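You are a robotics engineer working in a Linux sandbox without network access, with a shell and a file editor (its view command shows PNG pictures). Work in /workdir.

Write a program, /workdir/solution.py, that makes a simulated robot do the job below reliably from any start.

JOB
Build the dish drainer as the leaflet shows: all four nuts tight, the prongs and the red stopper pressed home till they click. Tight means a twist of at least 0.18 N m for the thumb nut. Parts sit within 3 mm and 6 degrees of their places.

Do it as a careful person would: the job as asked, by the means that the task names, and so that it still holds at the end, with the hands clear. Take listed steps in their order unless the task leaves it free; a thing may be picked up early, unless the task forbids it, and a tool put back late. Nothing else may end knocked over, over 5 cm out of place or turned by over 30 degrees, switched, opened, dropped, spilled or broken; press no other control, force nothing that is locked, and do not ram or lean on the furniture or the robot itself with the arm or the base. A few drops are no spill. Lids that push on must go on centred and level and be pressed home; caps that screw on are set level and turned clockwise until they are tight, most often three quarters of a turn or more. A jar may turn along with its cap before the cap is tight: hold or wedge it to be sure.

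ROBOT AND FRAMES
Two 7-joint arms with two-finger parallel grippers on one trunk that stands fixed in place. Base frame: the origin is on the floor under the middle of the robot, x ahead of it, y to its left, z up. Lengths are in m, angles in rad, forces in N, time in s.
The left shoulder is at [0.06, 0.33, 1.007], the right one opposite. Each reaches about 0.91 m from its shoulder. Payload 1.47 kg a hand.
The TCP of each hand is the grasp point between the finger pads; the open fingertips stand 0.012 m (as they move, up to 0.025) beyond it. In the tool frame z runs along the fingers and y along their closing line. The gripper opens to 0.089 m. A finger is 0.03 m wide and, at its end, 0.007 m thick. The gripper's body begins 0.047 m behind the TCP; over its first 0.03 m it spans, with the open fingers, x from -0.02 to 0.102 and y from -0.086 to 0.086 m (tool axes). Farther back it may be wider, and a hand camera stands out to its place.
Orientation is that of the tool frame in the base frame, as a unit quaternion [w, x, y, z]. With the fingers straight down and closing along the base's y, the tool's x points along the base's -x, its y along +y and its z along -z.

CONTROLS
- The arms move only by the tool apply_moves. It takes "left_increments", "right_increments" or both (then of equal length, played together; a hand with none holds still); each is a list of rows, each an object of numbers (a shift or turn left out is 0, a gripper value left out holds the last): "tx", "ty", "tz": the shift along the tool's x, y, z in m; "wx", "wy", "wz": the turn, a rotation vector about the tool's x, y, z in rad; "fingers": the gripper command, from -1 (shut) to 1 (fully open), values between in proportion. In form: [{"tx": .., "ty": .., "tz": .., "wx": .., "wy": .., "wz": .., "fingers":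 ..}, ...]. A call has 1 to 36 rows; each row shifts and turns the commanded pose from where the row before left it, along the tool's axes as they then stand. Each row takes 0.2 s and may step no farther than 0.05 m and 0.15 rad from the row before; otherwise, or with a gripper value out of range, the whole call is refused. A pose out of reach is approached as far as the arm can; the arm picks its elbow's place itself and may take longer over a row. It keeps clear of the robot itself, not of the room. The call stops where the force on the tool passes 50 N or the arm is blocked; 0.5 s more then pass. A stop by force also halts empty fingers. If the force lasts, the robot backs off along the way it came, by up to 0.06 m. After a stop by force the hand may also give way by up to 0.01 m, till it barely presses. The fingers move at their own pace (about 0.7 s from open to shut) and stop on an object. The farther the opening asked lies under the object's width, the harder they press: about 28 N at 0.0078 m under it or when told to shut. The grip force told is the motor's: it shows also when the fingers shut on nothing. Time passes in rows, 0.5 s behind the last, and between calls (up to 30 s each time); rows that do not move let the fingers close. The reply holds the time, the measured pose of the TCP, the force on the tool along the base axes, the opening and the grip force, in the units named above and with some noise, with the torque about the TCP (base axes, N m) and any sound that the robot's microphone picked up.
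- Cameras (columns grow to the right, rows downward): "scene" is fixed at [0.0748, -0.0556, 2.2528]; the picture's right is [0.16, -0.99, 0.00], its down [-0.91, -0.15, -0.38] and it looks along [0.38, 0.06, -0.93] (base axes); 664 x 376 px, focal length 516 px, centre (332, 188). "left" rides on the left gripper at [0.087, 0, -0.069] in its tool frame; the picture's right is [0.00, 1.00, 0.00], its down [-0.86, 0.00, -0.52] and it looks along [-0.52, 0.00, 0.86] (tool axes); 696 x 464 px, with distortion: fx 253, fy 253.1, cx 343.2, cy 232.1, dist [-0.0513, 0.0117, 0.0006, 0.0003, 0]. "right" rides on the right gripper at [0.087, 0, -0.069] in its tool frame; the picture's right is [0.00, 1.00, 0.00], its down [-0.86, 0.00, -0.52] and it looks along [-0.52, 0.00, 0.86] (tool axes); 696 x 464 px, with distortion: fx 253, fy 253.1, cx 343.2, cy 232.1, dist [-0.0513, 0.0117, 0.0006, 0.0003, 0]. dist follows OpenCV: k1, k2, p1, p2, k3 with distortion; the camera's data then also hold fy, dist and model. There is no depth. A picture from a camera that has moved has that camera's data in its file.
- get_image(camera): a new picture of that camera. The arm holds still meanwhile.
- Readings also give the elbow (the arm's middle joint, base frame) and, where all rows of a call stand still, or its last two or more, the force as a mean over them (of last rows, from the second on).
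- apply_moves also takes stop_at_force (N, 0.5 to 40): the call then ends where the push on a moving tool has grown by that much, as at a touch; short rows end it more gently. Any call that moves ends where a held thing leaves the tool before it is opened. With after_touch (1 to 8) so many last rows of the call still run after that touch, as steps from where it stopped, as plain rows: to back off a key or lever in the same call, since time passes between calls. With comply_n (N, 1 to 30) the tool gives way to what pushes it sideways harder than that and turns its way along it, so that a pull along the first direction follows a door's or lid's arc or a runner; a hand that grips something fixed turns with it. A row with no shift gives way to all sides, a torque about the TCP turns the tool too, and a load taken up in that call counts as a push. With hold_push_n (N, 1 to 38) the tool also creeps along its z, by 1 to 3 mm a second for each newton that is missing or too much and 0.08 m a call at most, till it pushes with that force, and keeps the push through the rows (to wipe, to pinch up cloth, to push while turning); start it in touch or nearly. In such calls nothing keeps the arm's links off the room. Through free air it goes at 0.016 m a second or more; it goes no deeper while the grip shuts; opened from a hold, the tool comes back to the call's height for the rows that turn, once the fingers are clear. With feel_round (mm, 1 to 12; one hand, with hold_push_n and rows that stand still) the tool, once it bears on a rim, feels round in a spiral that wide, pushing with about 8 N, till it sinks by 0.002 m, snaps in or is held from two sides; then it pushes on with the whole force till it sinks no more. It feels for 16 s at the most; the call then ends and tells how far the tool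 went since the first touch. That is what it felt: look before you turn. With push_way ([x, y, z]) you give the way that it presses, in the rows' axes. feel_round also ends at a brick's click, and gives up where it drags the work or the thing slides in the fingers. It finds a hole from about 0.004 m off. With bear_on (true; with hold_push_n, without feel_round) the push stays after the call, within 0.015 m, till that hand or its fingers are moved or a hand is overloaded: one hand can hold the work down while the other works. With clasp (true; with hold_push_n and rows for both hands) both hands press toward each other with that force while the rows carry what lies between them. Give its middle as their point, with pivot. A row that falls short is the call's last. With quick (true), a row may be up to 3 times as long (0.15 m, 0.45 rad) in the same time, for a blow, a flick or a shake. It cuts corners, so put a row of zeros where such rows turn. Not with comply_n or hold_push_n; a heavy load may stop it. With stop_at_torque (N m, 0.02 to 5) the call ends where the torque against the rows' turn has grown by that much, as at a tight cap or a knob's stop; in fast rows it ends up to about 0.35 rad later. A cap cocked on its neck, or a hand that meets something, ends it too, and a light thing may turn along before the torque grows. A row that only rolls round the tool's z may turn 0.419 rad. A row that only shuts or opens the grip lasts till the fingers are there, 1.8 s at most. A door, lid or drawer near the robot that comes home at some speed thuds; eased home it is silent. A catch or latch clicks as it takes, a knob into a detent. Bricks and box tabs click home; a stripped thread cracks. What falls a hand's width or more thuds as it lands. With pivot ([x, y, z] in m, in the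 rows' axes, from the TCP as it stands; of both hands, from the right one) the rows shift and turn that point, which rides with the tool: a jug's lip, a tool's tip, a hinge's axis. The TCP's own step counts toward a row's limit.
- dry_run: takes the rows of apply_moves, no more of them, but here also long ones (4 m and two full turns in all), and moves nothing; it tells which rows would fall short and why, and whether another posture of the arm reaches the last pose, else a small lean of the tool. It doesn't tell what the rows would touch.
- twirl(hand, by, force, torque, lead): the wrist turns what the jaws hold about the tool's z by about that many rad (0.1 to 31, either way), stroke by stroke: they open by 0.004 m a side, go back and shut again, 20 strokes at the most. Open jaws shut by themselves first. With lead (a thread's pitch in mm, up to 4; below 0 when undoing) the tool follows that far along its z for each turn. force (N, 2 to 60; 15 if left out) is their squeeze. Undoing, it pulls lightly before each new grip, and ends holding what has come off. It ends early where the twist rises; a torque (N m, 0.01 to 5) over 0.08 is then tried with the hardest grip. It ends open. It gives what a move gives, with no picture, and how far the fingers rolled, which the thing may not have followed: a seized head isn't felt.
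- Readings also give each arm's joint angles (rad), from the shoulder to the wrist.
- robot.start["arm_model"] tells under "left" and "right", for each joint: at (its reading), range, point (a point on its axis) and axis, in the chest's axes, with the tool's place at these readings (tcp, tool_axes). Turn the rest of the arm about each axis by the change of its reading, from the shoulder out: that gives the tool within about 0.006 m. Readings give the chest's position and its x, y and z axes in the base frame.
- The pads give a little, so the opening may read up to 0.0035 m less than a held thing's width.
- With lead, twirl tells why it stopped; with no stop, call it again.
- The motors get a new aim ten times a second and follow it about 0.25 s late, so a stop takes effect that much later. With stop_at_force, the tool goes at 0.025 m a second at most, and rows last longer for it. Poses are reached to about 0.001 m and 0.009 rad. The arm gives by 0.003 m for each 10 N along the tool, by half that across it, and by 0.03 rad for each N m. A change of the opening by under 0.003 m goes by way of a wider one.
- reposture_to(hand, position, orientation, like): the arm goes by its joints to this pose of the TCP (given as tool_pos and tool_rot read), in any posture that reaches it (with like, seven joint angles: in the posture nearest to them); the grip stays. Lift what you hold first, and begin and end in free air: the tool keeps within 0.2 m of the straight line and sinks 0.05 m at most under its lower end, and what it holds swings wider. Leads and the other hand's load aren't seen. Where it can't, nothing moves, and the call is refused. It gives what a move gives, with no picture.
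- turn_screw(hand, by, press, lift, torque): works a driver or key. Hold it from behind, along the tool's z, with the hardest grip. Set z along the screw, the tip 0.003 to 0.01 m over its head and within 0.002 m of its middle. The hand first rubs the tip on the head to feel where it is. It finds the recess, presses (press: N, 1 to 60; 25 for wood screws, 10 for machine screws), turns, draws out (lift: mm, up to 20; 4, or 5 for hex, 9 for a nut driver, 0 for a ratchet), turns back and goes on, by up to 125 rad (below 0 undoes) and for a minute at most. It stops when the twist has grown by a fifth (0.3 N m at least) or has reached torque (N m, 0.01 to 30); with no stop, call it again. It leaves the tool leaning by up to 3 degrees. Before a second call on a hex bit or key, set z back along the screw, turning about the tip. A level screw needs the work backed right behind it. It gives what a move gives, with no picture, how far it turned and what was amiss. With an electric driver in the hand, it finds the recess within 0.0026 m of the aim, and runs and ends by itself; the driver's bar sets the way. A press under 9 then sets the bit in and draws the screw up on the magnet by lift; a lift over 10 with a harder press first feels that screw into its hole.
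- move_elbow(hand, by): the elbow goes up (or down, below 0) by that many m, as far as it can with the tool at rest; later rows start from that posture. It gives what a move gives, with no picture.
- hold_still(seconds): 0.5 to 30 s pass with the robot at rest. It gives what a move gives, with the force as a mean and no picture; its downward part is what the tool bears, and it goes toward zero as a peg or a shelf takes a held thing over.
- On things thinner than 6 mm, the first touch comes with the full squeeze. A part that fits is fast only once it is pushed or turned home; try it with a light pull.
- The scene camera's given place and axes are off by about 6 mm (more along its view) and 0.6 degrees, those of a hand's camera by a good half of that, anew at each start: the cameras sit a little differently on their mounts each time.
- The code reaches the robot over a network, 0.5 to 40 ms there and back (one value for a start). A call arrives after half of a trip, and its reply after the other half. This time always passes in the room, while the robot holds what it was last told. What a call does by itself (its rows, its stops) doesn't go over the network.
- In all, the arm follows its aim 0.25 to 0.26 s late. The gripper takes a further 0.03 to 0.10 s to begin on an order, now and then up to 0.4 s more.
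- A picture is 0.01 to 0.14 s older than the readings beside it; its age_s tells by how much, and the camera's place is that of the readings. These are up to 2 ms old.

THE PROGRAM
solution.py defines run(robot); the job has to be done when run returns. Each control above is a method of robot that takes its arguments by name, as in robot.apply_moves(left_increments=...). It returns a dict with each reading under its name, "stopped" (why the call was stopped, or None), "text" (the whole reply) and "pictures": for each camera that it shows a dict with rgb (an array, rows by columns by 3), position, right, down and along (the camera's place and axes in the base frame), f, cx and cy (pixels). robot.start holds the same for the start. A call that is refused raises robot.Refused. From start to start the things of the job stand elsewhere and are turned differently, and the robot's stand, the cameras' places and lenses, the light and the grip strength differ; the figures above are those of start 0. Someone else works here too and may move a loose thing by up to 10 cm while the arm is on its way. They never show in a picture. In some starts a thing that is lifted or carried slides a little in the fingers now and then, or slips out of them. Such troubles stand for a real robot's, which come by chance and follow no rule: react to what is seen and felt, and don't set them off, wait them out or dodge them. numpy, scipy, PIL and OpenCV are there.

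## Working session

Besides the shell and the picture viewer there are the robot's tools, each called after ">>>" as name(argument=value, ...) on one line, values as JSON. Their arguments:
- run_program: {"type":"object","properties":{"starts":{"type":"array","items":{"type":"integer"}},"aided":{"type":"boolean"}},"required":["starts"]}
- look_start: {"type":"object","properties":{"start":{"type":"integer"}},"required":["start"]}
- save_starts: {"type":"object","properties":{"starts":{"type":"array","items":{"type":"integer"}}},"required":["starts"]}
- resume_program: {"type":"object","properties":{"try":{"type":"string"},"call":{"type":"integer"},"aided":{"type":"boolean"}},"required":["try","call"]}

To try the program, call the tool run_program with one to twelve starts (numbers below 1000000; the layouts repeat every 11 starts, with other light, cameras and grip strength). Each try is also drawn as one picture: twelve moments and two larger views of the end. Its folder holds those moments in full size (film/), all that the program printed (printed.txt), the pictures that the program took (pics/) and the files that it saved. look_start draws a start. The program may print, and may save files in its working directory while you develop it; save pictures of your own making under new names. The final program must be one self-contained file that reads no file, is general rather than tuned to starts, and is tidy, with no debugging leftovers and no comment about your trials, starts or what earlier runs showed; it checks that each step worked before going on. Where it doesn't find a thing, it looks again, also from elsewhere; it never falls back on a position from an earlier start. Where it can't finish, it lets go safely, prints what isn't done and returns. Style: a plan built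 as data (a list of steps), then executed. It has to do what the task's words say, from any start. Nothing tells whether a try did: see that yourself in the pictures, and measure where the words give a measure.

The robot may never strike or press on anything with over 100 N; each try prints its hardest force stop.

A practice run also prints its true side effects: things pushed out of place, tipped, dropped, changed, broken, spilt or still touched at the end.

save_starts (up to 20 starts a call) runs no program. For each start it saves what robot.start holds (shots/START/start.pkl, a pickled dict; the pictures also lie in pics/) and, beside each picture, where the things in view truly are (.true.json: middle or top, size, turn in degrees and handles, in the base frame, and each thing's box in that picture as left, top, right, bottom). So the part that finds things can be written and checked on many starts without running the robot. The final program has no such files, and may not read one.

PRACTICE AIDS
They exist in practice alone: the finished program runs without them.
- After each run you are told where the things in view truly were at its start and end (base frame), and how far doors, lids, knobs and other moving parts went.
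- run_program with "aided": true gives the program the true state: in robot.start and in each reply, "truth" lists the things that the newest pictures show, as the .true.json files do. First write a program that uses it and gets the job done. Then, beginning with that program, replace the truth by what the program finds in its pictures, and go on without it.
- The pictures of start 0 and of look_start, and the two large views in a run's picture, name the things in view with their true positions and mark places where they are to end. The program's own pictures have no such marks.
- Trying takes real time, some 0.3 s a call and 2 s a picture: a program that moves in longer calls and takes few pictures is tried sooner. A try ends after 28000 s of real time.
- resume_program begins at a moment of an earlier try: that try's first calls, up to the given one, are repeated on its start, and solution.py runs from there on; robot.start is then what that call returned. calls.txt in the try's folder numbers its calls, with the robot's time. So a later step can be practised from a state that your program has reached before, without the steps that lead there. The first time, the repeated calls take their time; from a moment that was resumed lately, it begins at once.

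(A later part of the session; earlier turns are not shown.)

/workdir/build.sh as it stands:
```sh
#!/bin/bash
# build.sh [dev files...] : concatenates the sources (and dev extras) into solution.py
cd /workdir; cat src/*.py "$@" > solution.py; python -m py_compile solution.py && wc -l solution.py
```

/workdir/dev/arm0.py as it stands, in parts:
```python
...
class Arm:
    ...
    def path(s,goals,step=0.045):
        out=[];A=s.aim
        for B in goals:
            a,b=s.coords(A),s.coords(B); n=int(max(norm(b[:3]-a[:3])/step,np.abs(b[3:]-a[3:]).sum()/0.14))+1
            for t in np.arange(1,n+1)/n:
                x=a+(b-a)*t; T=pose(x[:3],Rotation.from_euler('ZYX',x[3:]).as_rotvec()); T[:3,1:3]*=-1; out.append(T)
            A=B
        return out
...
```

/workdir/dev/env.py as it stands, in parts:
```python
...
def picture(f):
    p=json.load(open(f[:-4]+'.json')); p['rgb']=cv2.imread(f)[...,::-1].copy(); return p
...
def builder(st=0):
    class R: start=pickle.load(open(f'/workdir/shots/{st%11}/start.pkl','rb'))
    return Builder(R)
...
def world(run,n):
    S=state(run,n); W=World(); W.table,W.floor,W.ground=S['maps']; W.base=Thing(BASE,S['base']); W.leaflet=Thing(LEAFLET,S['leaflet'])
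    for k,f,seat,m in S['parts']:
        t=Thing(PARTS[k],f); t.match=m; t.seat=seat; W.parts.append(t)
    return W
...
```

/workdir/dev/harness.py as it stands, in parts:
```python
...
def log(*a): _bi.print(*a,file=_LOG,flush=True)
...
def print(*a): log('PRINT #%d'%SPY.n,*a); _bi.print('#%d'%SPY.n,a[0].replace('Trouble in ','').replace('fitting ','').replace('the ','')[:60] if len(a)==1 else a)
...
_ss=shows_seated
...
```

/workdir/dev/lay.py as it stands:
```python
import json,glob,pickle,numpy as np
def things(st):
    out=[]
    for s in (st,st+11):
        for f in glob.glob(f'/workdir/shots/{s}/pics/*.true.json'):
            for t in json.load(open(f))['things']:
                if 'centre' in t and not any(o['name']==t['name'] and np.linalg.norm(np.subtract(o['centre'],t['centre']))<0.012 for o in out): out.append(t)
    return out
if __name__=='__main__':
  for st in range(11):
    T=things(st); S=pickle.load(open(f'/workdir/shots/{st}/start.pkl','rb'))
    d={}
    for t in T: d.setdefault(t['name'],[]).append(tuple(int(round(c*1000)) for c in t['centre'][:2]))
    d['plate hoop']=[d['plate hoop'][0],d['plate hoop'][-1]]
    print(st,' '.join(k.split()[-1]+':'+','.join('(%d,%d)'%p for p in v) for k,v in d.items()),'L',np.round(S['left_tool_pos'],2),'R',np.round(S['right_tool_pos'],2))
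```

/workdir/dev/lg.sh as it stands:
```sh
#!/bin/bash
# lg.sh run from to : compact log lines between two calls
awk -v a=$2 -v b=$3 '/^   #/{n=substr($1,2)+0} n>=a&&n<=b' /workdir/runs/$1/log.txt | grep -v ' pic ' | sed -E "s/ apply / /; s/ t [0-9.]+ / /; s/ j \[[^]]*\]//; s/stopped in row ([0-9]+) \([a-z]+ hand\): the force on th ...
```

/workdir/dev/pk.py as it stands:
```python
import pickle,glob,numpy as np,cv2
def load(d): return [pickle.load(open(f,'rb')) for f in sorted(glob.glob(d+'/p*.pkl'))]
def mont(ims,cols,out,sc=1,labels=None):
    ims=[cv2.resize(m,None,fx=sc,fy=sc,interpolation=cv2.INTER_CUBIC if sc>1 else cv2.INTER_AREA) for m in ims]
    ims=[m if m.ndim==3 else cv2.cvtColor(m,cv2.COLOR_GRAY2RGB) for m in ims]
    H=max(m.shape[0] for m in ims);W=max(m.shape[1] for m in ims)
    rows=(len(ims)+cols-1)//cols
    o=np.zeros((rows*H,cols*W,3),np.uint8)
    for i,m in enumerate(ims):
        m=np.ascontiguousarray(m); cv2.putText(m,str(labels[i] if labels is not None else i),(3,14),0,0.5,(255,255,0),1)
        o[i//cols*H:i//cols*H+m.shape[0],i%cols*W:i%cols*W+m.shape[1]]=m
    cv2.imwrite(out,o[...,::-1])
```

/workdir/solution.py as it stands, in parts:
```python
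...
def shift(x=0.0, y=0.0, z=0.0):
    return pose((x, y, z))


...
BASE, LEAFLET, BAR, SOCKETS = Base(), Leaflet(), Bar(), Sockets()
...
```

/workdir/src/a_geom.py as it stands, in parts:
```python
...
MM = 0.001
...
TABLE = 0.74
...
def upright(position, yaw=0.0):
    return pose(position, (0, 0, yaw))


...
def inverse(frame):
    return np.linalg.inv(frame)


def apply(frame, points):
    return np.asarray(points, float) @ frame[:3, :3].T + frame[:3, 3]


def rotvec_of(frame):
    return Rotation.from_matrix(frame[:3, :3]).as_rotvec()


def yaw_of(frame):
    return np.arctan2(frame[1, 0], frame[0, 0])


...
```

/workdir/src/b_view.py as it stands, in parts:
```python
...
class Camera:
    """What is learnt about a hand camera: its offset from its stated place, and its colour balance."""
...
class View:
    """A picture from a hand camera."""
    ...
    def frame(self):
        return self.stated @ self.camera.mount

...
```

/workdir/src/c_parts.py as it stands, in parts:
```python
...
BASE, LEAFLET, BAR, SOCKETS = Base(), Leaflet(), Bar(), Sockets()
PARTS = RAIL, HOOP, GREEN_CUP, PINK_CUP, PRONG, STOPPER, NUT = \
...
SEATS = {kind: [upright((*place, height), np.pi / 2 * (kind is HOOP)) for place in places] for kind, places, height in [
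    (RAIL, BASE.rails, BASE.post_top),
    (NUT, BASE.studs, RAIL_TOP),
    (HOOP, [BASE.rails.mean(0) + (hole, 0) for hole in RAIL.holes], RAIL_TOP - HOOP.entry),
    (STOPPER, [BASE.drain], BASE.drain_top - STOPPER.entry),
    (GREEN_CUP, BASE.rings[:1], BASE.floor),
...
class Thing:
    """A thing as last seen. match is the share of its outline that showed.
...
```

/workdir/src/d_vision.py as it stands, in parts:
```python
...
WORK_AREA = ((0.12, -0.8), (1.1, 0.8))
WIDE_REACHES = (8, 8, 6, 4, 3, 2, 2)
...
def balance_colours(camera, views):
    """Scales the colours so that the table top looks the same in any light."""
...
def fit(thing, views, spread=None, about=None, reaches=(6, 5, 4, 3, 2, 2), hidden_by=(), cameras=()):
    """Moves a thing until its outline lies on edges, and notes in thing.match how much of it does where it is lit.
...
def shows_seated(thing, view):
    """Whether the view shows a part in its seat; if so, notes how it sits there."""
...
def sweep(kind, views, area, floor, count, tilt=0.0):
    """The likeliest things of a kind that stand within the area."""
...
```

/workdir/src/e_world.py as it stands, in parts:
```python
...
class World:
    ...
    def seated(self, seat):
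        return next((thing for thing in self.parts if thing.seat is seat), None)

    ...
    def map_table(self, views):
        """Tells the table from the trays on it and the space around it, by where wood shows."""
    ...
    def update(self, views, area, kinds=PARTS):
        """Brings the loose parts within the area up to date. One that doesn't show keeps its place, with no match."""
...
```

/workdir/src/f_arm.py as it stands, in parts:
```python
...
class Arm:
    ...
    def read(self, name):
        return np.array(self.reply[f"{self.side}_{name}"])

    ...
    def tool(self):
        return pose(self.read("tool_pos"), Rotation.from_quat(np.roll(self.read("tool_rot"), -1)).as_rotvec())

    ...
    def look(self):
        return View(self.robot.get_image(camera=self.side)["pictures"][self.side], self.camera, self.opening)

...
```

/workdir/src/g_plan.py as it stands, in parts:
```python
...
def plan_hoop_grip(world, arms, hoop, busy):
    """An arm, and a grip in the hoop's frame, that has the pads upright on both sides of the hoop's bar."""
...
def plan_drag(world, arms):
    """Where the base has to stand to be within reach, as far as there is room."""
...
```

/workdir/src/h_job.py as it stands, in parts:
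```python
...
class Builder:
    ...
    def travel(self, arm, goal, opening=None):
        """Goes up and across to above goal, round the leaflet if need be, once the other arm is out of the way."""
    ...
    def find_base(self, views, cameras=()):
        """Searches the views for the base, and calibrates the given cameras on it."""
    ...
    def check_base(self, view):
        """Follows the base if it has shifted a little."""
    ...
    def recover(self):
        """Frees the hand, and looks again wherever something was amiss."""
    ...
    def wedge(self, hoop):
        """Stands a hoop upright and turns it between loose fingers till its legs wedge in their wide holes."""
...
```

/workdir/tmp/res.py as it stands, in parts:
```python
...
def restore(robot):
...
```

View /workdir/tmp/last.png

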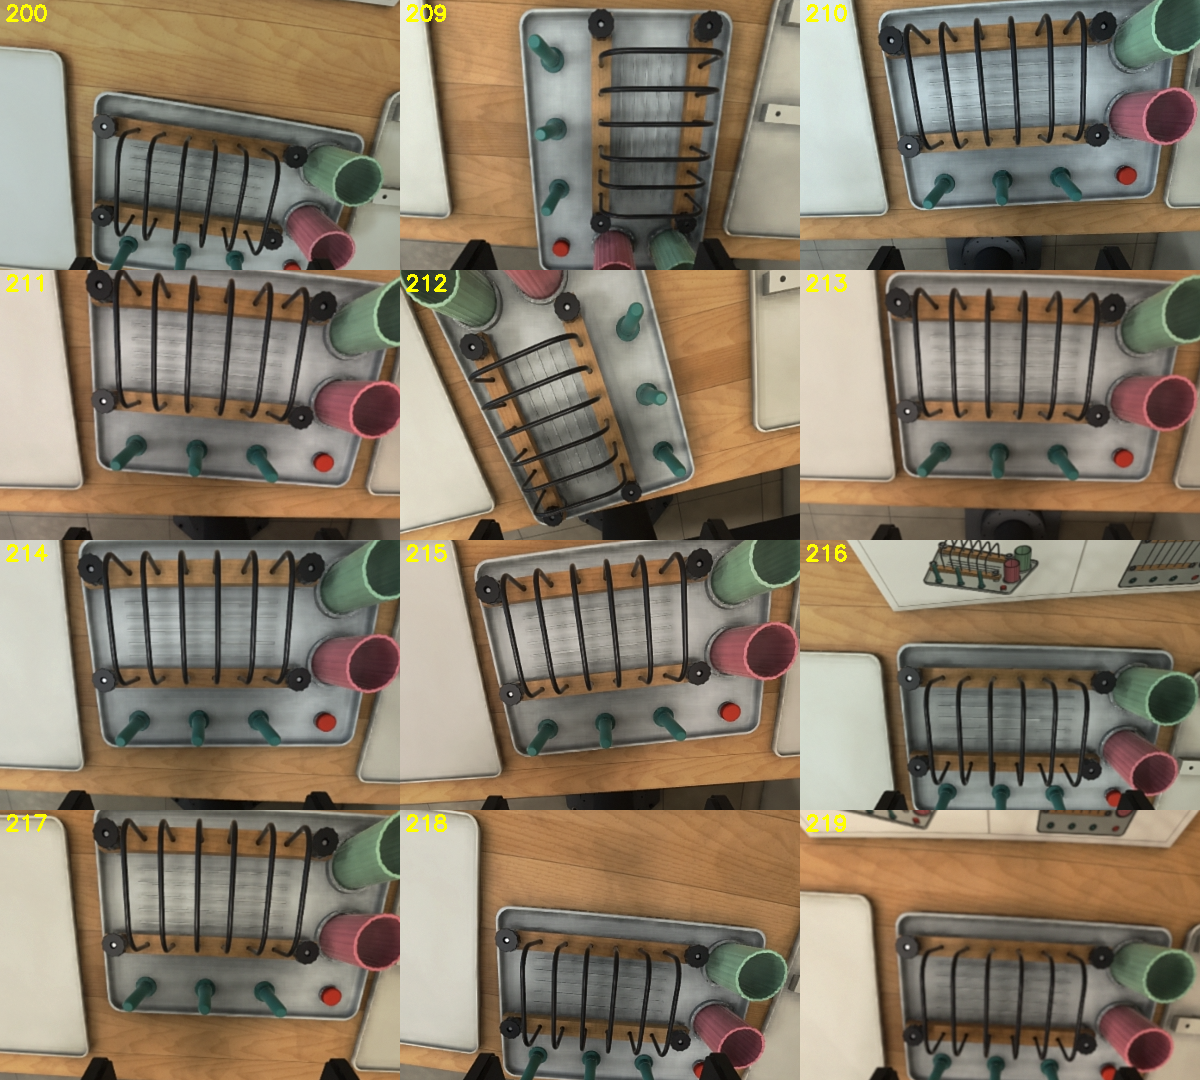

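```bash
cd /workdir; cat runs/024_start209/pics/030_*.json | head -c 700; echo; cat > dev/un.py <<'E'
from env import *
def files(run): return [f for f in sorted(glob.glob(f'/workdir/runs/{run}/pics/*.png'),key=lambda f:int(os.path.basename(f).split('_')[0])) if '/000_' not in f]
def calls(run): return [(int(l.split()[0]),float(l.split()[1])) for l in open(f'/workdir/runs/{run}/calls.txt') if 'get_image' in l]
def surveyed(run,parts=True):
    B=builder(int(run.split('start')[1])); W=B.world; cams=[a.camera for a in B.arms]
    V=[View(picture(f),cams['right' in f],0.0887) for f in files(run)]
    for c in cams: balance_colours(c,[v for v in V[:8] if v.camera is c])
    B.find_base(V[:8],cams)
    W.leaflet=fit([t for t in sweep(LEAFLET,V[:8],WORK_AREA,TABLE,8) if abs(yaw_of(t.frame))<1][0],V[:8])
    fit(W.base,V[:24],reaches=WIDE_REACHES,cameras=cams)
    for kinds in ([RAIL],PARTS)*parts:
        W.parts=[]; W.update(V[:24],WORK_AREA,kinds); W.map_table(V[:24])
    return B,V
if __name__=='__main__':
    run=sys.argv[1]
    for i,(f,c) in enumerate(zip(files(run),calls(run))):
        if int(sys.argv[2])<=i<int(sys.argv[3]):
            p=json.load(open(f[:-4]+'.json')); p['rgb']=np.zeros((4,4,3)); v=View(p,Camera(),0.05); print(i,c,'lr'['right' in f],(v.tool[:3,3]*1000).round().astype(int))
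E
cd dev; python un.py 024_start209 24 80 | paste - - 
```

```text
24 (115, 184.2) l [412  16 890]	25 (122, 196.3) l [372  18 891]
26 (128, 203.6) l [592 306 893]	27 (130, 208.1) l [591 305 794]
28 (138, 219.1) l [ 586 -113  895]	29 (140, 222.2) l [ 585 -112  832]
30 (145, 227.6) l [ 585 -112  802]	31 (148, 229.9) l [ 583 -111  893]
32 (151, 233.4) l [593 251 892]	33 (153, 237.9) l [594 251 794]
34 (160, 247.2) l [580   0 893]	35 (162, 250.4) l [579  -2 829]
36 (169, 259.4) l [579  -1 891]	37 (173, 264.7) l [563 183 913]
38 (177, 269.5) l [582 153 898]	39 (181, 274.3) l [579 141 898]
40 (186, 280.2) l [544 128 913]	41 (189, 283.2) l [582 168 975]
42 (197, 301.1) r [453 158 890]	43 (199, 305.8) r [455 157 787]
44 (207, 316.2) r [ 700 -106  895]	45 (209, 319.4) r [ 697 -105  829]
46 (216, 325.6) r [ 698 -107  890]	47 (221, 332.3) r [ 697 -105  890]
48 (277, 424.4) r [ 699 -106  890]	49 (284, 435.4) l [575 150 891]
50 (286, 440.0) l [574 150 789]	51 (294, 451.0) l [ 476 -120  895]
52 (296, 454.2) l [ 477 -120  830]	53 (303, 460.5) l [ 478 -118  889]
54 (307, 466.2) l [ 477 -118  889]	55 (363, 557.5) l [ 479 -120  892]
56 (368, 565.1) l [511 136 893]	57 (370, 569.7) l [510 135 790]
58 (377, 578.8) l [687   4 897]	59 (379, 581.9) l [685   6 829]
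60 (386, 588.1) l [689   4 892]	61 (390, 593.7) l [377  18 891]
62 (397, 604.0) l [374  19 891]	63 (399, 605.2) l [377  18 893]
64 (406, 615.7) l [369  19 893]	65 (409, 619.2) l [689   6 891]
66 (465, 714.8) l [685   4 888]	67 (469, 720.7) l [869 335 892]
68 (471, 725.3) l [869 335 792]	69 (480, 737.8) l [450  -5 898]
70 (482, 741.1) l [450  -5 831]	71 (489, 747.0) l [451  -5 894]
72 (494, 754.1) l [467  -9 889]	73 (550, 845.2) l [468  -8 890]
74 (557, 856.1) r [ 672 -350  896]	75 (559, 857.7) r [ 671 -348  870]
76 (569, 872.1) r [648 -49 964]	77 (571, 875.9) r [650 -52 885]
78 (579, 884.1) r [653 -50 893]	79 (584, 890.9) r [ 673 -388  892]cat: 'runs/024_start209/pics/030_*.json': No such file or directory
```

```bash
cd /workdir/dev; cat > t25.py <<'E'
from env import *
for r in sorted(glob.glob('/workdir/runs/0[12][890]_*/s00*.pkl')+glob.glob('/workdir/runs/0[12][890]_*/s01*.pkl')):
    run=r.split('/')[-2]
    if run in globals().setdefault('done',set()): continue
    done.add(run); st=int(run.split('start')[1]); B=builder(st); W=world(run,0)
    def spare(f): return max([s for s in range(-90,40) if within_reach(B.arms,f,s*MM)])
    if spare(W.base.frame)>20: continue
    g=plan_drag(W,B.arms); wr=within_reach
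    within_reach=lambda *a:False; m=plan_drag(W,B.arms); within_reach=wr
    print(st%11,run,'spare0',spare(W.base.frame),'drag',round((W.base.frame-g)[0,3]*1000),spare(g),'max',round((W.base.frame-m)[0,3]*1000),spare(m))
E
python t25.py | sort -n; cat > t26.py <<'E'
from un import *
run=sys.argv[1]; B,V=surveyed(run,False); W=B.world; C=calls(run)
W.base.frame=upright((float(sys.argv[2]),float(sys.argv[3]),TABLE),np.radians(float(sys.argv[4])))
for k,ss in SEATS.items():
    for s in ss:
        t=Thing(k,W.base.frame@s); t.seat=s; t.tight=k is NUT; W.parts.append(t)
for i in range(len(V)-int(sys.argv[5]),len(V)):
    v=V[i]
    if v.tool[2,3]<0.9: v.opening=0.0146
    B.check_base(v); o=[]
    for t in W.parts:
        if t.kind is HOOP: o.append('%3d/%3d'%(1000*rotvec_of(t.slant)[0],1000*rotvec_of(t.slant)[1]) if shows_seated(t,v) else '   -   ')
    print(i,C[i][0],(v.tool[:3,3]*1000).round().astype(int),*o)
E
python t26.py 024_start219 0.617 0.005 -89 26
```

```text
0 018_start176 spare0 -38 drag 45 2 max 45 2
0 018_start187 spare0 -38 drag 45 2 max 45 2
0 019_start198 spare0 -38 drag 45 1 max 45 1
0 020_start132 spare0 -38 drag 45 2 max 45 2
1 018_start177 spare0 -64 drag 80 10 max 80 10
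1 019_start188 spare0 -63 drag 75 6 max 75 6
1 020_start199 spare0 -63 drag 75 6 max 75 6
4 018_start180 spare0 -48 drag 60 7 max 60 7
4 019_start191 spare0 -48 drag 60 7 max 60 7
4 020_start202 spare0 -48 drag 60 7 max 60 7
6 018_start182 spare0 -26 drag 40 9 max 40 9
6 019_start193 spare0 -26 drag 40 10 max 40 10
6 020_start204 spare0 -26 drag 40 9 max 40 9
8 018_start184 spare0 17 drag 0 17 max 0 17
8 019_start195 spare0 17 drag 0 17 max 0 17
8 020_start195 spare0 17 drag 0 17 max 0 17
9 018_start185 spare0 -64 drag 80 7 max 80 7
9 019_start196 spare0 -65 drag 80 7 max 80 7
9 020_start207 spare0 -64 drag 80 7 max 80 7
10 018_start186 spare0 -22 drag 35 9 max 35 9
10 019_start197 spare0 -23 drag 35 9 max 35 9
10 020_start208 spare0 -23 drag 35 9 max 35 9
229 1359 [642  85 891]  31/ -1  -6/ -3  27/ -3 -31/ -2 138/  1   7/  1
230 1364 [667 106 991]  21/ -7 -10/ -9  28/  0 -23/  0 138/  6  10/  6
231 1367 [629 134 971]  43/ -9  -9/ -6  31/ 10 -24/  3 127/  2   2/  7
232 1370 [657  38 998]  23/  0  -5/  0  38/ -9 -42/ -4 136/ 10  10/ -5
233 1373 [628  27 979]  21/ -5  28/-14  28/  4 -29/  1 129/  4   9/  1
234 1376 [644  -4 891]  23/ -3  -2/ -2  30/  2 -16/  2 133/  5  -3/ -6
235 1384 [645  -4 891]  36/  2   0/  0  35/  1 -31/  0 -28/ -2   7/ -9
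236 1386 [645  -4 890]  38/ -2  -1/ -1  32/  0 -35/  0 -13/-16   4/-12
237 1388 [644  26 889]  39/  0  -5/ -1  38/  6 -35/-12 -34/  0   3/  0
238 1396 [643  24 890] 136/ -1  -8/  0  50/ -4  11/ -4 -37/  2   9/  0
239 1398 [643  55 890] 138/ -1  -1/  2  38/ -5   5/ -5 -31/ -1   4/  2
240 1406 [643  56 890] 136/  1  -2/  0  -9/ -6   5/ -6 -47/  1   9/  0
241 1408 [642  86 890] 136/-10 -10/-12 -10/ -7  15/ -2 -39/  1   4/  1
242 1412 [667 104 991] 129/  0 -15/ -8  -8/-14  -5/  5 -35/ 11  11/  5
243 1416 [628 135 971] 144/  3 -41/  1   0/  6  17/  0 -33/  8   4/  9
244 1419 [657  38 998] 137/ -1  -8/ -1   3/  0  13/  4 -37/  4  13/ -1
245 1423 [630  27 978] 136/ -3  23/-13  -7/ -7  16/ -2 -37/ 10   5/  4
246 1426 [643  -5 890] 134/  1  -7/ -3   0/  0  24/  2 -34/ -6   0/ -8
247 1434 [645  -4 892] 138/  1  -3/  0  -1/ -1  18/ -5   1/  0  -2/ -8
248 1436 [642  86 890] 134/ -9 -10/-14 -18/ -1  11/ -1   1/  2   9/  1
249 1438 [640 117 891] 136/  7 -15/ -6  -7/ -4  11/ -1   1/  1   4/  1
250 1446 [641 116 890] -15/  0 -40/ -2 -12/  0  18/ -2   1/  1  12/  0
251 1451 [668 104 992] -20/ -8 -40/-11 -12/-14  -6/  5   1/ 18   9/  3
252 1454 [629 135 971]  -9/ -8 -51/ -4  -3/  6  18/ -1   0/  5   4/  8
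253 1457 [657  39 998] -12/  2 -35/  1   1/  2  13/  3   3/ 14   5/  1
254 1460 [628  28 978] -21/-12 -37/ -3 -12/ -7  17/  3   9/  7   3/ -1
```

```bash
cd /workdir; cat dev/mkresume.py; cat dev/x2.py; tail -3 runs/024_start219/calls.txt; grep -h "seated hoop" runs/020_start204/log.txt | tail -32 | cut -c1-90 | paste - -; dev/lg.sh 020_start204 940 962
```

```text
import sys,glob,pickle,base64,zlib
run,call=sys.argv[1],int(sys.argv[2])
fs=sorted(glob.glob(f'/workdir/runs/{run}/s[0-9]*.pkl'))
S=pickle.load(open([f for f in fs if int(f[-8:-4])<=call][-1],'rb'))
if S['maps'] is None: S['maps']=[pickle.load(open(f,'rb')) for f in fs[:2]][0]['maps']
print('\n_STATE=%r\n_FIRST=%d'%(base64.b64encode(zlib.compress(pickle.dumps(S))).decode(),call))
print('''
def restore(robot):
    import base64,zlib
    S=_pk.loads(zlib.decompress(base64.b64decode(_STATE))); robot.n=_FIRST
    B=Builder(robot); W=B.world
    W.table,W.floor,W.ground=S['maps']; W.base=Thing(BASE,S['base']); W.leaflet=Thing(LEAFLET,S['leaflet'])
    plan=assembly_plan(); seats=[s.arguments[-1] for s in plan if s.arguments]
    for k,f,seat,m in S['parts']:
        t=Thing(PARTS[k],f); t.match=m; t.seat=None if seat is None else min(seats,key=lambda s:norm(s[:3,3]-seat[:3,3])); W.parts.append(t)
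    for a,(m,b) in zip(B.arms,S['cams']):
        a.camera.mount,a.camera.balance=m,b
        if a.side==S['busy']: B.busy=a
    return B,plan
''')

def _run(robot):
    B,plan=restore(robot); W=B.world; W.base.match=1; arm=B.arms[1]
    rnd=np.random.default_rng(1)
    v=arm.look(); B.check_base(v); mount=Thing(SOCKETS,W.base.frame); fit(mount,[v],reaches=(3,2,2))
    seat=mount.frame@SEATS[HOOP][2]
    if seat[:3,0]@arm.tool[:3,0]<0: seat=seat@spin(np.pi)
    bank0=np.sign((inverse(seat)@arm.tool)[1,2])*0.3
    def G(bank,dy=0,yaw=0,dz=0): return seat@shift(0,dy,HOOP.top+dz)@spin(yaw)@pose(rotvec=(bank,0,0))@tool_pose((0,0,0),0)@shift(z=HOOP.grip_depth-fingertip(HOOP.width))
    log('START',difference(G(bank0),arm.tool)*1000)
    def truth():
        return sorted([(round((apply(inverse(seat),t['centre'])*1000)[1],1),t['tilt'],t['yaw']) for t in SPY.truth if 'hoop' in t['name'] and norm(apply(inverse(W.base.frame),t['centre'])[:2])<0.16])
    def off():
        p=inverse(seat)@arm.tool@shift(z=fingertip(HOOP.width)-HOOP.grip_depth)
        return 'dy %.1f dz %.1f yaw %.3f Tz %.2f Fz %.1f'%(p[1,3]*1000,(p[2,3]-HOOP.top)*1000,yaw_of(p),arm.read('wrist_torque')[2],arm.read('force')[2])
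    def turn(angles,**k):
        c=shift(*(arm.aim@shift(z=fingertip(HOOP.width)-HOOP.grip_depth))[:3,3])
        return arm.follow([c@spin(a)@inverse(c)@arm.aim for a in angles],**k)
    V={'a':(bank0,0,0,0),'b':(bank0,8,0,0.07),'g':(bank0,0,0,0.012),'c':(0,0,0,0),'d':(0,8,0,0.07),'e':(0,8,0,0),'f':(0,0,1.5,0),'h':(0,0,1.5,0.012)}
    fails=Counter(); tries=Counter(); arm.grip(0.009); n=0
    for rnd_no in range(30):
        for name,(bank,w,press,back) in V.items():
            if fails[name]>=2+tries[name]//8 and fails[name]>min(fails[k] for k in V): continue
            if n>=64: break
            n+=1
            dy=0 if rnd_no<5 else rnd.choice([-1,0,1])*MM
            s=rnd.choice([-1,1])
            arm.follow(arm.between(arm.aim,G(bank))+[G(bank)],0.008)
            arm.follow([G(bank,s*k*MM) for k in (4,8,9,4)]+[G(bank,dy,0,2.5*MM)])
            arm.settle(G(bank,dy),[0])
            if not w: arm.grip(0)
            if press: arm.follow([shift(z=-press*MM)@arm.aim])
            if w: turn(np.r_[0.04,0.08+0.008*np.arange(14)],stop_at_torque=0.1)
            else: turn(np.arange(1,13)*0.005,stop_at_torque=0.16)
            o1=off()
            if back: turn(-np.linspace(0,back,2+int(back/0.015))[1:])
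            o2=off()
            arm.send([fingers_row(0.02 if not bank else 0.017)]+[{}]*5,arm.aim)
            t=truth(); me=min(t,key=lambda x:abs(x[0])); bad=me[1]>2
            tries[name]+=1; fails[name]+=bad
            log('TRIAL',name,'s',s,o1,'|',o2 if back else '','->',t,'BAD' if bad else 'ok')
    print(str({k:(fails[k],tries[k]) for k in V}).replace(' ','').replace("'",''))
    arm.follow(arm.between(arm.aim,G(0))+[G(0)],0.008)
    for s in (0,1,-1):
        if s:
            y=min(truth(),key=lambda x:abs(x[0]))[0]*2.1*MM
            arm.go(G(0,y,0,0.03),opening=0.018); arm.descend(G(0,y)); arm.follow([G(0,y),G(0,0),G(0,s*4*MM),G(0,s*9*MM)],0.008)
        arm.grip(0.016); arm.go(shift(z=0.03)@arm.aim)
        for bank in (0,bank0): arm.go(G(bank,0,0,0.033)); arm.look(); log('VIEW',s,bank,truth())
1461 2034.1 s apply_moves
1462 2036.2 s apply_moves
1463 2037.5 s reposture_to
  seated hoop True m0.92 [   0.    -1.1   -0.2 -136.8    9.2    6.1]	  seated hoop True m0.91 [   0.2   -0.8    0.1 -138.7    8.9    6.4]
  seated hoop True m0.94 [   0.1   -0.9    0.1 -137.1    6.8    7. ]	  seated hoop True m0.97 [  -0.2   -0.9   -0.3 -134.2    1.9    4.1]
  seated hoop True m0.91 [  -0.3    0.1   -0.2 -124.6    8.6    5.6]	  seated hoop True m0.95 [   0.2   -0.8   -0.1 -135.2    3.7    4.5]
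  seated hoop True m0.93 [  -0.1   -1.8   -0.2 -137.1   12.1    1.7]	  seated hoop True m0.81 [ -0.9  -0.7  -0.4 -17.3   1.6  13.6]
  seated hoop True m0.92 [   0.1   -1.5   -0.2 -133.     5.2    3.4]	  seated hoop True m0.81 [-0.4 -0.  -0.1  3.   0.8  9.5]
  seated hoop True m0.93 [  -0.2   -1.7   -0.2 -131.9   -1.2    5.2]	  seated hoop True m0.78 [ -0.8  -0.5  -0.1 -18.   -5.6  10.6]
  seated hoop True m0.92 [   0.2   -1.4   -0.2 -133.     6.7    3.9]	  seated hoop True m0.88 [-0.9 -0.3  0.  -9.2 -4.9  6.1]
  seated hoop True m0.91 [  -0.1   -0.9   -0.2 -127.3   11.4    4. ]	  seated hoop True m0.85 [-0.7 -0.1 -0.1 -8.3 -0.6  9.9]
  seated hoop True m0.88 [   0.1   -1.5   -0.2 -136.    10.5    3.9]	  seated hoop True m0.84 [  0.1   1.2  -0.6 136.3   8.6   5.8]
  seated hoop True m0.83 [ -0.    0.9  -0.4 132.2   9.3   5. ]	  seated hoop True m0.92 [-0.8 -0.2  0.1 -3.2 -0.9 11.8]
  seated hoop True m0.96 [ -0.   -0.5  -0.3 -13.2   2.1  15.1]	  seated hoop True m0.98 [  0.2  -0.3  -0.4 -12.9  -4.   13.9]
  seated hoop True m0.95 [ 0.5  0.6 -0.1  7.4 -3.7 11.4]	  seated hoop True m0.82 [ 0.1 -0.2 -0.3 -1.4 -1.3 12.6]
  seated hoop True m0.95 [  0.2  -0.4  -0.1 -15.9  -1.2  14.1]	  seated hoop True m0.78 [ -0.5   0.1  -0.4 -16.3   2.4  15. ]
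 #940 l 3 [617.8 79.8 891.1] F [0.0, -0.1, 1.2] Tz 0.02 w 14.5 0.1 
> look_around
 fit check_base base m0.91 [ 0.2 -0.1 0. 0. 0. 0.1] [597. -32.2 740. ]
 seated hoop True m0.88 [ 0.1 -1.5 -0.2 -136. 10.5 3.9]
 #942 l 2 [618. 91.2 890.5] F [0.6, 0.4, 0.1] Tz 0.0 w 14.5 0.0 
 #943 l 5 [619.6 89.9 867.3] F [0.5, -0.1, 0.6] Tz 0.03 w 14.5 0.1 {force': 4} 
 #944 l 3 [618.5 79.6 868.9] F [-0.2, -0.5, -0.9] Tz 0.0 w 9.0 0.1 
 #945 l 1 [619.3 80.4 867.8] F [1.1, 0.5, -0.3] Tz -0.01 w 9.0 0.1 
 #946 l 20 [618.9 80.1 868. ] F [0.0, -0.2, 0.7] Tz -0.37 w 9.0 12.6 {torque': 0.1} STOP r15 
 #947 l 1 [618.9 80.1 868. ] F [0.3, 0.2, -0.7] Tz 0.01 w 14.9 0.0 
 #948 l 2 [618.6 80.4 891.3] F [0.3, -0.8, -0.5] Tz -0.01 w 14.9 0.1 
> look_around
 fit check_base base m0.95 [-0.4 0.3 0. 0. 0. -0.6] [596.6 -31.9 740. ]
 seated hoop True m0.84 [ 0.1 1.2 -0.6 136.3 8.6 5.8]
 #950 l 3 [618.2 80.6 891.2] F [-0.9, 0.0, 0.4] Tz 0.03 w 14.9 0.0 
> look_around
 fit check_base base m0.92 [ 0.3 -0.1 0. 0. 0. 1. ] [596.9 -32. 740. ]
 seated hoop True m0.83 [ -0. 0.9 -0.4 132.2 9.3 5. ]
 #952 l 2 [619.5 70.1 891.2] F [0.3, -0.1, 0.3] Tz -0.02 w 14.9 0.1 
 #953 l 5 [620.1 69.9 867.8] F [0.4, 0.3, 0.9] Tz 0.03 w 14.9 0.1 {force': 4} 
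 #954 l 3 [618.9 80.5 870. ] F [0.0, 0.3, 0.6] Tz 0.02 w 7.0 0.0 
 #955 l 1 [619.1 80.1 867.9] F [-0.3, 0.6, -0.7] Tz -0.01 w 7.0 0.1 
 #956 l 20 [618.9 79.9 867.6] F [0.1, -0.1, -0.8] Tz -0.06 w 9.7 2.7 {torque': 0.1} STOP r14 
 #957 l 1 [618.9 79.9 867.6] F [0.4, 0.6, -0.4] Tz 0.0 w 14.8 0.0 
 #958 l 2 [619.4 78.8 891.1] F [0.0, 0.2, -0.4] Tz 0.01 w 14.8 0.1 
> look_around
 fit check_base base m0.94 [-0.3 0. 0. 0. 0. -0.9] [596.6 -31.9 740. ]
 seated hoop True m0.92 [-0.8 -0.2 0.1 -3.2 -0.9 11.8]
 truth [(' hoop', [-111, 27, 67], 1, 0)]
> look_around
> look_around
 #960 l 7 [603.7 60.1 927.9] F [1.0, -0.2, 0.2] Tz 0.02 w 89.0 0.1 
 #961 l 7 [590.1 39.3 963.9] F [-0.1, -1.2, 1.2] Tz 0.04 w 89.0 0.1 
 #962 l repos 0 [590.5 39.5 963.8] F [0.2, -0.8, -1.1] Tz -0.01 w 89.0 0.0 {'position': [0.5901, 0.0393, 0.9639], 'orientation': [0.033, 0.793, -0.609, 0.006], 'like': [0
```

```bash
cd /workdir; cat > dev/t27.py <<'E'
import glob,re,numpy as np
rows=[]
for f in sorted(glob.glob('/workdir/runs/01[789]_*/log.txt')+glob.glob('/workdir/runs/020_*/log.txt')):
    L=open(f).read().split('\n')
    for i,l in enumerate(L):
        if ' apply 20 ' in l and "stop_at_torque': 0.1}" in l:
            g=lambda p,s:float(re.search(p,s).group(1))
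            w0=g(r' w ([\d.]+)',L[i-1]); w=g(r' w ([\d.]+)',l); 
            if w>15: continue
            T=g(r'Tz (\S+)',l); ff=g(r' w [\d.]+ (\S+)',l); r=re.search(r'row (\d+)',l); r=int(r.group(1)) if r else 99
            s=next((x for x in L[i:i+14] if 'seated hoop' in x),None)
            if not s: continue
            v=[float(x) for x in re.findall(r'-?\d+\.\d*',s.split('[')[1])]
            rows.append((int(f[14:17]),int(f.split('start')[1][:3]),w0,w,-T,ff,r,v[3],v[5],'left the tool' in l))
R=np.array(rows); np.set_printoptions(precision=2,suppress=True,linewidth=200)
print(len(R))
for name,c,bins in (('w0',2,[0,7.5,8.5,9.5,20]),('T',4,[-1,.03,.08,.13,.18,.25,.32,.4,1]),('row',6,[0,5,8,11,14,17,21,100]),('left',9,[0,.5,2])):
    for a,b in zip(bins,bins[1:]):
        m=(R[:,c]>=a)&(R[:,c]<b)
        if m.any(): x=R[m,7]; ok=abs(x)<60; print(name,a,b,m.sum(),'fell',(~ok).sum(),'>27:',(abs(x[ok])>27).sum(),'rms %.0f'%np.sqrt((x[ok]**2).mean()),'yaw %.0f'%R[m,8][ok].mean())
print(R[abs(R[:,7])>27])
E
python dev/t27.py
```

```text
126
w0 0 7.5 35 fell 1 >27: 0 rms 10 yaw 10
w0 7.5 8.5 52 fell 1 >27: 3 rms 13 yaw 9
w0 8.5 9.5 39 fell 1 >27: 1 rms 11 yaw 9
T 0.03 0.08 20 fell 1 >27: 2 rms 15 yaw 9
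T 0.08 0.13 45 fell 0 >27: 0 rms 10 yaw 9
T 0.13 0.18 3 fell 0 >27: 0 rms 13 yaw 13
T 0.32 0.4 13 fell 1 >27: 0 rms 8 yaw 10
T 0.4 1 45 fell 1 >27: 2 rms 12 yaw 9
row 8 11 1 fell 0 >27: 0 rms 3 yaw 7
row 11 14 54 fell 2 >27: 0 rms 9 yaw 7
row 14 17 69 fell 1 >27: 4 rms 13 yaw 11
row 17 21 2 fell 0 >27: 0 rms 9 yaw 14
left 0 0.5 126 fell 3 >27: 4 rms 11 yaw 9
[[  19.    188.      8.8     9.2     0.44   15.8    14.    -29.      1.9     0.  ]
 [  19.    188.      7.4     9.3     0.07    3.1    12.   -126.6    -1.2     0.  ]
 [  19.    188.      8.3     9.1     0.46   15.9    13.   -127.3    -1.8     0.  ]
 [  19.    189.      7.7     9.5     0.07    3.3    15.    -37.      8.5     0.  ]
 [  19.    196.      8.4     9.      0.48   15.8    15.    -32.4     8.      0.  ]
 [  20.    199.      7.5     9.8     0.07    3.3    15.     33.7     5.1     0.  ]
 [  20.    204.      9.      9.      0.37   12.6    15.    136.3     5.8     0.  ]]
```

```bash
cd /workdir/dev; cat > t28.py <<'E'
from un import *
run=sys.argv[1]; B,V=surveyed(run); W=B.world
W.base.frame=upright((float(sys.argv[2]),float(sys.argv[3]),TABLE),np.radians(float(sys.argv[4])))
pickle.dump(dict(maps=(W.table,W.floor,W.ground),base=W.base.frame,leaflet=W.leaflet.frame,parts=[(PARTS.index(k),W.base.frame@s,s,1) for k,ss in SEATS.items() for s in ss],cams=[(x.camera.mount,x.camera.balance) for x in B.arms],busy=None),open(f'/workdir/runs/{run}/s0001.pkl','wb'))
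E
python t28.py 024_start219 0.617 0.005 -89; python mkresume.py 024_start219 1463 > ../tmp/res.py; cat > x3.py <<'E'

def _run(robot):
    B,plan=restore(robot); W=B.world; W.base.match=1
    for a in B.arms: a.wall=W.wall
    H=[W.seated(s) for s in SEATS[HOOP]]
    def leans(arm,tag):
        v=arm.look(); B.check_base(v)
        o=['%4d/%3d'%(1000*rotvec_of(t.slant)[0],1000*rotvec_of(t.slant)[2]) if _ss(t,v) else '    -   ' for t in H]
        tr=sorted([(round((apply(inverse(W.base.frame),t['centre'])*1000)[0]),t['tilt']) for t in SPY.truth if 'hoop' in t['name']])
        log('LEAN',tag,*o,[t[1] for t in tr],'yaw %.1f'%(1000*yaw_of(W.base.frame)))
    arm,g=plan_hoop_grip(W,B.arms,H[2],None); B.travel(arm,H[2].frame@g,0.0146)
    for i in range(7):
        leans(arm,'t%d'%(30*i)); robot.hold_still(seconds=30)
    global WEDGED_LEAN
    WEDGED_LEAN=-1
    for rnd in range(4):
        for k in range(5,-1,-1):
            try: B.wedge(H[k])
            except Trouble as e: log('LEAN trouble',e); B.recover()
            leans(B.busy,'w%d'%(k+1))
E
cd ..; ./build.sh dev/harness.py tmp/res.py dev/x3.py
```

```text
2037 solution.py
```

>>> resume_program(try="024_start219", call=1463, aided=true)

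```text
start 219: the program ran to its end; ended at 2544 s after 280 calls; force stops 0; side effects: none; picture: runs/025_start219/film.png
truly, at the start (base frame, m): drainer base middle [0.647, 0.001, 0.764], turned -89.0 degrees; beech rail middle [0.583, 0.298, 0.752], turned -176.0 degrees; beech rail middle [0.415, 0.308, 0.748], turned 93.0 degrees; plate hoop middle [0.67, -0.216, 0.791], turned -90.0 degrees; plate hoop middle [0.67, -0.255, 0.791], turned -90.0 degrees; plate hoop middle [0.67, -0.293, 0.791], turned -90.0 degrees; plate hoop middle [0.67, -0.331, 0.791], turned -90.0 degrees; plate hoop middle [0.67, -0.368, 0.791], turned -90.0 degrees; plate hoop middle [0.67, -0.406, 0.791], turned -90.0 degrees; cutlery cup middle [0.538, -0.487, 0.784], turned 143.0 degrees; cutlery cup middle [0.442, -0.021, 0.784], turned -18.0 degrees; thumb nut middle [0.679, 0.376, 0.752], turned 65.0 degrees; thumb nut middle [0.471, 0.245, 0.752], turned 149.0 degrees; thumb nut middle [0.625, 0.512, 0.748], turned -16.0 degrees; thumb nut middle [0.678, 0.427, 0.752], turned -60.0 degrees; glass prong middle [0.84, 0.324, 0.783], turned 119.0 degrees
truly, at the end (base frame, m): drainer base middle [0.617, 0.005, 0.764], turned -89.0 degrees; beech rail middle [0.698, 0.042, 0.768], turned 91.0 degrees; beech rail middle [0.588, 0.04, 0.768], turned -89.0 degrees; plate hoop middle [0.643, 0.031, 0.807], turned -89.0 degrees; plate hoop middle [0.642, 0.056, 0.807], turned -88.0 degrees; plate hoop middle [0.641, 0.121, 0.807], turned -89.0 degrees; plate hoop middle [0.642, 0.086, 0.807], turned -88.0 degrees; plate hoop middle [0.644, -0.004, 0.807], turned -88.0 degrees; plate hoop middle [0.645, -0.034, 0.807], turned -88.0 degrees; cutlery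 cup middle [0.692, -0.121, 0.792], turned 175.0 degrees; cutlery cup middle [0.611, -0.122, 0.792], turned -47.0 degrees; thumb nut middle [0.7, -0.067, 0.784], turned -43.0 degrees; thumb nut middle [0.59, -0.07, 0.784], turned 128.0 degrees; thumb nut middle [0.695, 0.152, 0.784], turned -130.0 degrees; thumb nut middle [0.586, 0.15, 0.784], turned -32.0 degrees; glass prong middle [0.528, 0.123, 0.792], turned 61.0 degrees
```

```bash
cd /workdir; r=$(ls -d runs/* | tail -1); echo $r; grep -E "^LEAN| apply 20 " $r/log.txt | sed -E 's/.*(Tz \S+ w \S+ \S+).*/\1/' | awk '/^Tz/{t=$0;next}{print $0, t; t=""}'
```

```text
runs/025_start219
LEAN t0  -15/  8  -30/  4   -6/  6    9/  3    5/ 10   10/ 11 [1, 2, 1, 1, 0, 0] yaw -1549.4 
LEAN t30  -11/ 10  -29/  3   -5/  6    8/  4    5/ 11    4/  9 [1, 2, 1, 1, 0, 0] yaw -1549.4 
LEAN t60  -11/ 10  -30/  3   -6/  6    8/  4    4/ 10   10/ 10 [1, 2, 1, 1, 0, 0] yaw -1549.4 
LEAN t90  -10/ 10  -29/  3   -5/  6    8/  4    4/ 11   10/ 10 [1, 2, 1, 1, 0, 0] yaw -1549.4 
LEAN t120  -11/ 10  -29/  3   -6/  6    8/  4    5/ 11    4/  9 [1, 2, 1, 1, 0, 0] yaw -1549.5 
LEAN t150  -10/ 10  -29/  3   -5/  6    9/  4    5/ 11    4/  9 [1, 2, 1, 1, 0, 0] yaw -1549.4 
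LEAN t180  -11/ 10  -29/  4   -6/  6    8/  4    3/ 10   10/ 10 [1, 2, 1, 1, 0, 0] yaw -1549.5 
LEAN w6  -11/  9  -37/  5  -13/  7   22/ 10   17/  5    4/  7 [1, 2, 1, 1, 0, 0] yaw -1549.9 Tz -0.46 w 8.9 15.1
LEAN w5  -13/  9 -118/  1   -5/ 11   17/  7   -9/  3   -6/  0 [1, 8, 1, 1, 0, 0] yaw -1549.4 Tz -0.12 w 9.1 2.7
LEAN w4  -17/  9 -131/ -1  -12/  8   -6/  5  -11/  2    4/ 10 [1, 8, 1, 0, 0, 0] yaw -1549.5 Tz -0.08 w 9.4 3.5
LEAN w3  -16/  8 -133/  1   -3/  3   -8/  3  -15/  5    8/ 10 [1, 8, 0, 0, 0, 0] yaw -1549.6 Tz -0.41 w 8.6 14.5
LEAN w2  -31/  7  -40/  4    6/  4   -8/  8   -7/  7    4/  8 [2, 2, 0, 0, 1, 0] yaw -1549.5 Tz -0.41 w 8.7 15.5
LEAN w1    8/  5 -133/ -2    0/  9   -9/  9   -7/  8    1/  8 [1, 8, 0, 0, 1, 0] yaw -1550.1 Tz -0.43 w 8.8 14.7
LEAN w6    9/ 10 -123/  2    2/  9    1/ 11  -12/  6   -3/  6 [1, 8, 0, 0, 1, 0] yaw -1549.5 Tz -0.47 w 8.7 15.8
LEAN w5   11/  9 -118/  0    2/ 11   -4/  9    0/  5   -9/  2 [1, 8, 0, 1, 0, 0] yaw -1549.3 Tz -0.11 w 9.1 3.3
LEAN w4   18/ 11 -129/  0    2/  9   10/  2   -5/  3   -4/  8 [1, 8, 0, 0, 0, 0] yaw -1549.4 Tz -0.08 w 8.8 3.7
LEAN w3   23/  9 -134/  1    4/  4    4/  0   -3/  9    2/ 10 [1, 8, 0, 0, 0, 0] yaw -1549.6 Tz -0.45 w 8.8 15.8
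LEAN w2   22/  8  -13/  3    1/  3   10/  4    1/  8   -4/  8 [1, 1, 1, 0, 0, 0] yaw -1549.4 Tz -0.1 w 9.1 3.4
LEAN w1   -7/  5  -21/  2    8/  7    5/  4    1/  8    5/ 10 [0, 1, 1, 0, 0, 0] yaw -1549.9 Tz -0.41 w 9.1 15.6
LEAN w6    3/ 11   -7/  7   10/  9   11/  5   19/  6  -23/  5 [0, 1, 1, 1, 0, 1] yaw -1549.5 Tz -0.09 w 9.1 3.1
LEAN w5  -13/  9    0/  9   11/ 10   14/  5   -2/  4  -27/  1 [1, 1, 1, 1, 0, 1] yaw -1549.8 Tz -0.4 w 8.7 14.3
LEAN w4   -9/ 10  -16/  8   18/ 11    7/  5    7/  4  -21/  8 [1, 1, 1, 1, 0, 1] yaw -1549.3 Tz -0.42 w 8.7 15.1
LEAN w3   -9/  9  -10/  9    6/  5    4/  3    1/  8  -26/  7 [1, 1, 0, 1, 0, 1] yaw -1549.8 Tz -0.42 w 8.6 14.2
LEAN w2   -6/  9   -6/  6    1/  3    6/  8    2/  9  -27/  7 [1, 0, 0, 1, 0, 1] yaw -1550.0 Tz -0.44 w 9.6 15.8
LEAN w1   10/  5  -17/  2   13/  9   15/  9    2/  8  -31/  6 [1, 0, 0, 1, 0, 2] yaw -1549.8 Tz -0.1 w 9.0 2.8
LEAN w6   20/  9   -3/  7    9/ 10   11/  9   21/  6   -5/  6 [1, 0, 0, 1, 0, 0] yaw -1549.3 Tz -0.07 w 8.3 3.3
LEAN w5   19/ 10    2/  9   12/ 10   14/  8   -6/  4   -9/  2 [1, 0, 0, 1, 0, 0] yaw -1549.3 Tz -0.44 w 9.5 15.8
LEAN w4   13/  8   -7/ 10   16/ 10  -33/  3   -9/  3   -7/  8 [1, 0, 1, 2, 0, 0] yaw -1549.5 Tz -0.12 w 9.5 2.6
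LEAN w3   20/  7   -9/  7  -15/  2  -48/  0  -12/  6   -7/  7 [1, 1, 1, 2, 0, 1] yaw -1549.5 Tz -0.11 w 9.3 3.1
LEAN w2   28/  9  -12/  3  -23/  2 -126/  1  -15/  8   -7/  8 [1, 1, 1, 8, 1, 1] yaw -1549.6 Tz -0.14 w 8.6 2.9
LEAN w1 -130/  2  -23/  2  -25/  9 -136/  0  -14/  8  -19/  6 [8, 1, 1, 8, 1, 1] yaw -1549.8 Tz -0.48 w 9.2 15.6
```

```bash
cd /workdir; cp bak/solution_c10.py solution.py; cd dev; cat > t25.py <<'E'
from env import *
for r in sorted(glob.glob('/workdir/runs/0[12][890]_*/s00*.pkl')+glob.glob('/workdir/runs/0[12][890]_*/s01*.pkl')):
    run=r.split('/')[-2]
    if run in globals().setdefault('done',set()): continue
    done.add(run); st=int(run.split('start')[1]); B=builder(st); W=world(run,0)
    def spare(f): return max([s for s in range(-90,60) if within_reach(B.arms,f,s*MM)])
    if spare(W.base.frame)>10: continue
    g=plan_drag(W,B.arms); rim=BASE.edges[0]; F=lambda d:shift(x=-d*MM)@W.base.frame
    tray=next((d for d in range(200) if W.grid.read(W.ground,apply(F(d),rim)).max()>TABLE+MM),999)
    edge=next((d for d in range(200) if not W.grid.read(W.table,apply(F(d),.78*rim)).all()),999)
    edge1=next((d for d in range(200) if not W.grid.read(W.table,apply(F(d),rim)).all()),999)
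    print(st%11,run,'spare0',spare(W.base.frame),'drag',round((W.base.frame-g)[0,3]*1000),spare(g),'tray',tray,'edge',edge,'flush',edge1,'spare at max',spare(F(min(tray,edge))))
E
python t25.py | sort -n
```

```text
0 018_start176 spare0 -38 drag 45 2 tray 999 edge 48 flush 9 spare at max 5
0 018_start187 spare0 -38 drag 45 2 tray 999 edge 49 flush 11 spare at max 5
0 019_start198 spare0 -38 drag 45 1 tray 999 edge 48 flush 9 spare at max 4
0 020_start132 spare0 -38 drag 45 2 tray 999 edge 47 flush 9 spare at max 4
1 018_start177 spare0 -64 drag 80 10 tray 999 edge 155 flush 128 spare at max 59
1 019_start188 spare0 -63 drag 75 6 tray 999 edge 155 flush 128 spare at max 59
1 020_start199 spare0 -63 drag 75 6 tray 999 edge 155 flush 128 spare at max 59
4 018_start180 spare0 -48 drag 60 7 tray 999 edge 139 flush 113 spare at max 59
4 019_start191 spare0 -48 drag 60 7 tray 999 edge 139 flush 113 spare at max 59
4 020_start202 spare0 -48 drag 60 7 tray 999 edge 139 flush 113 spare at max 59
6 018_start182 spare0 -26 drag 40 9 tray 999 edge 136 flush 108 spare at max 59
6 019_start193 spare0 -26 drag 40 10 tray 999 edge 138 flush 110 spare at max 59
6 020_start204 spare0 -26 drag 40 9 tray 999 edge 140 flush 112 spare at max 59
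9 018_start185 spare0 -64 drag 80 7 tray 999 edge 130 flush 101 spare at max 51
9 019_start196 spare0 -65 drag 80 7 tray 999 edge 129 flush 101 spare at max 50
9 020_start207 spare0 -64 drag 80 7 tray 999 edge 127 flush 99 spare at max 48
10 018_start186 spare0 -22 drag 35 9 tray 999 edge 151 flush 125 spare at max 59
10 019_start197 spare0 -23 drag 35 9 tray 999 edge 152 flush 125 spare at max 59
10 020_start208 spare0 -23 drag 35 9 tray 999 edge 151 flush 125 spare at max 59
```

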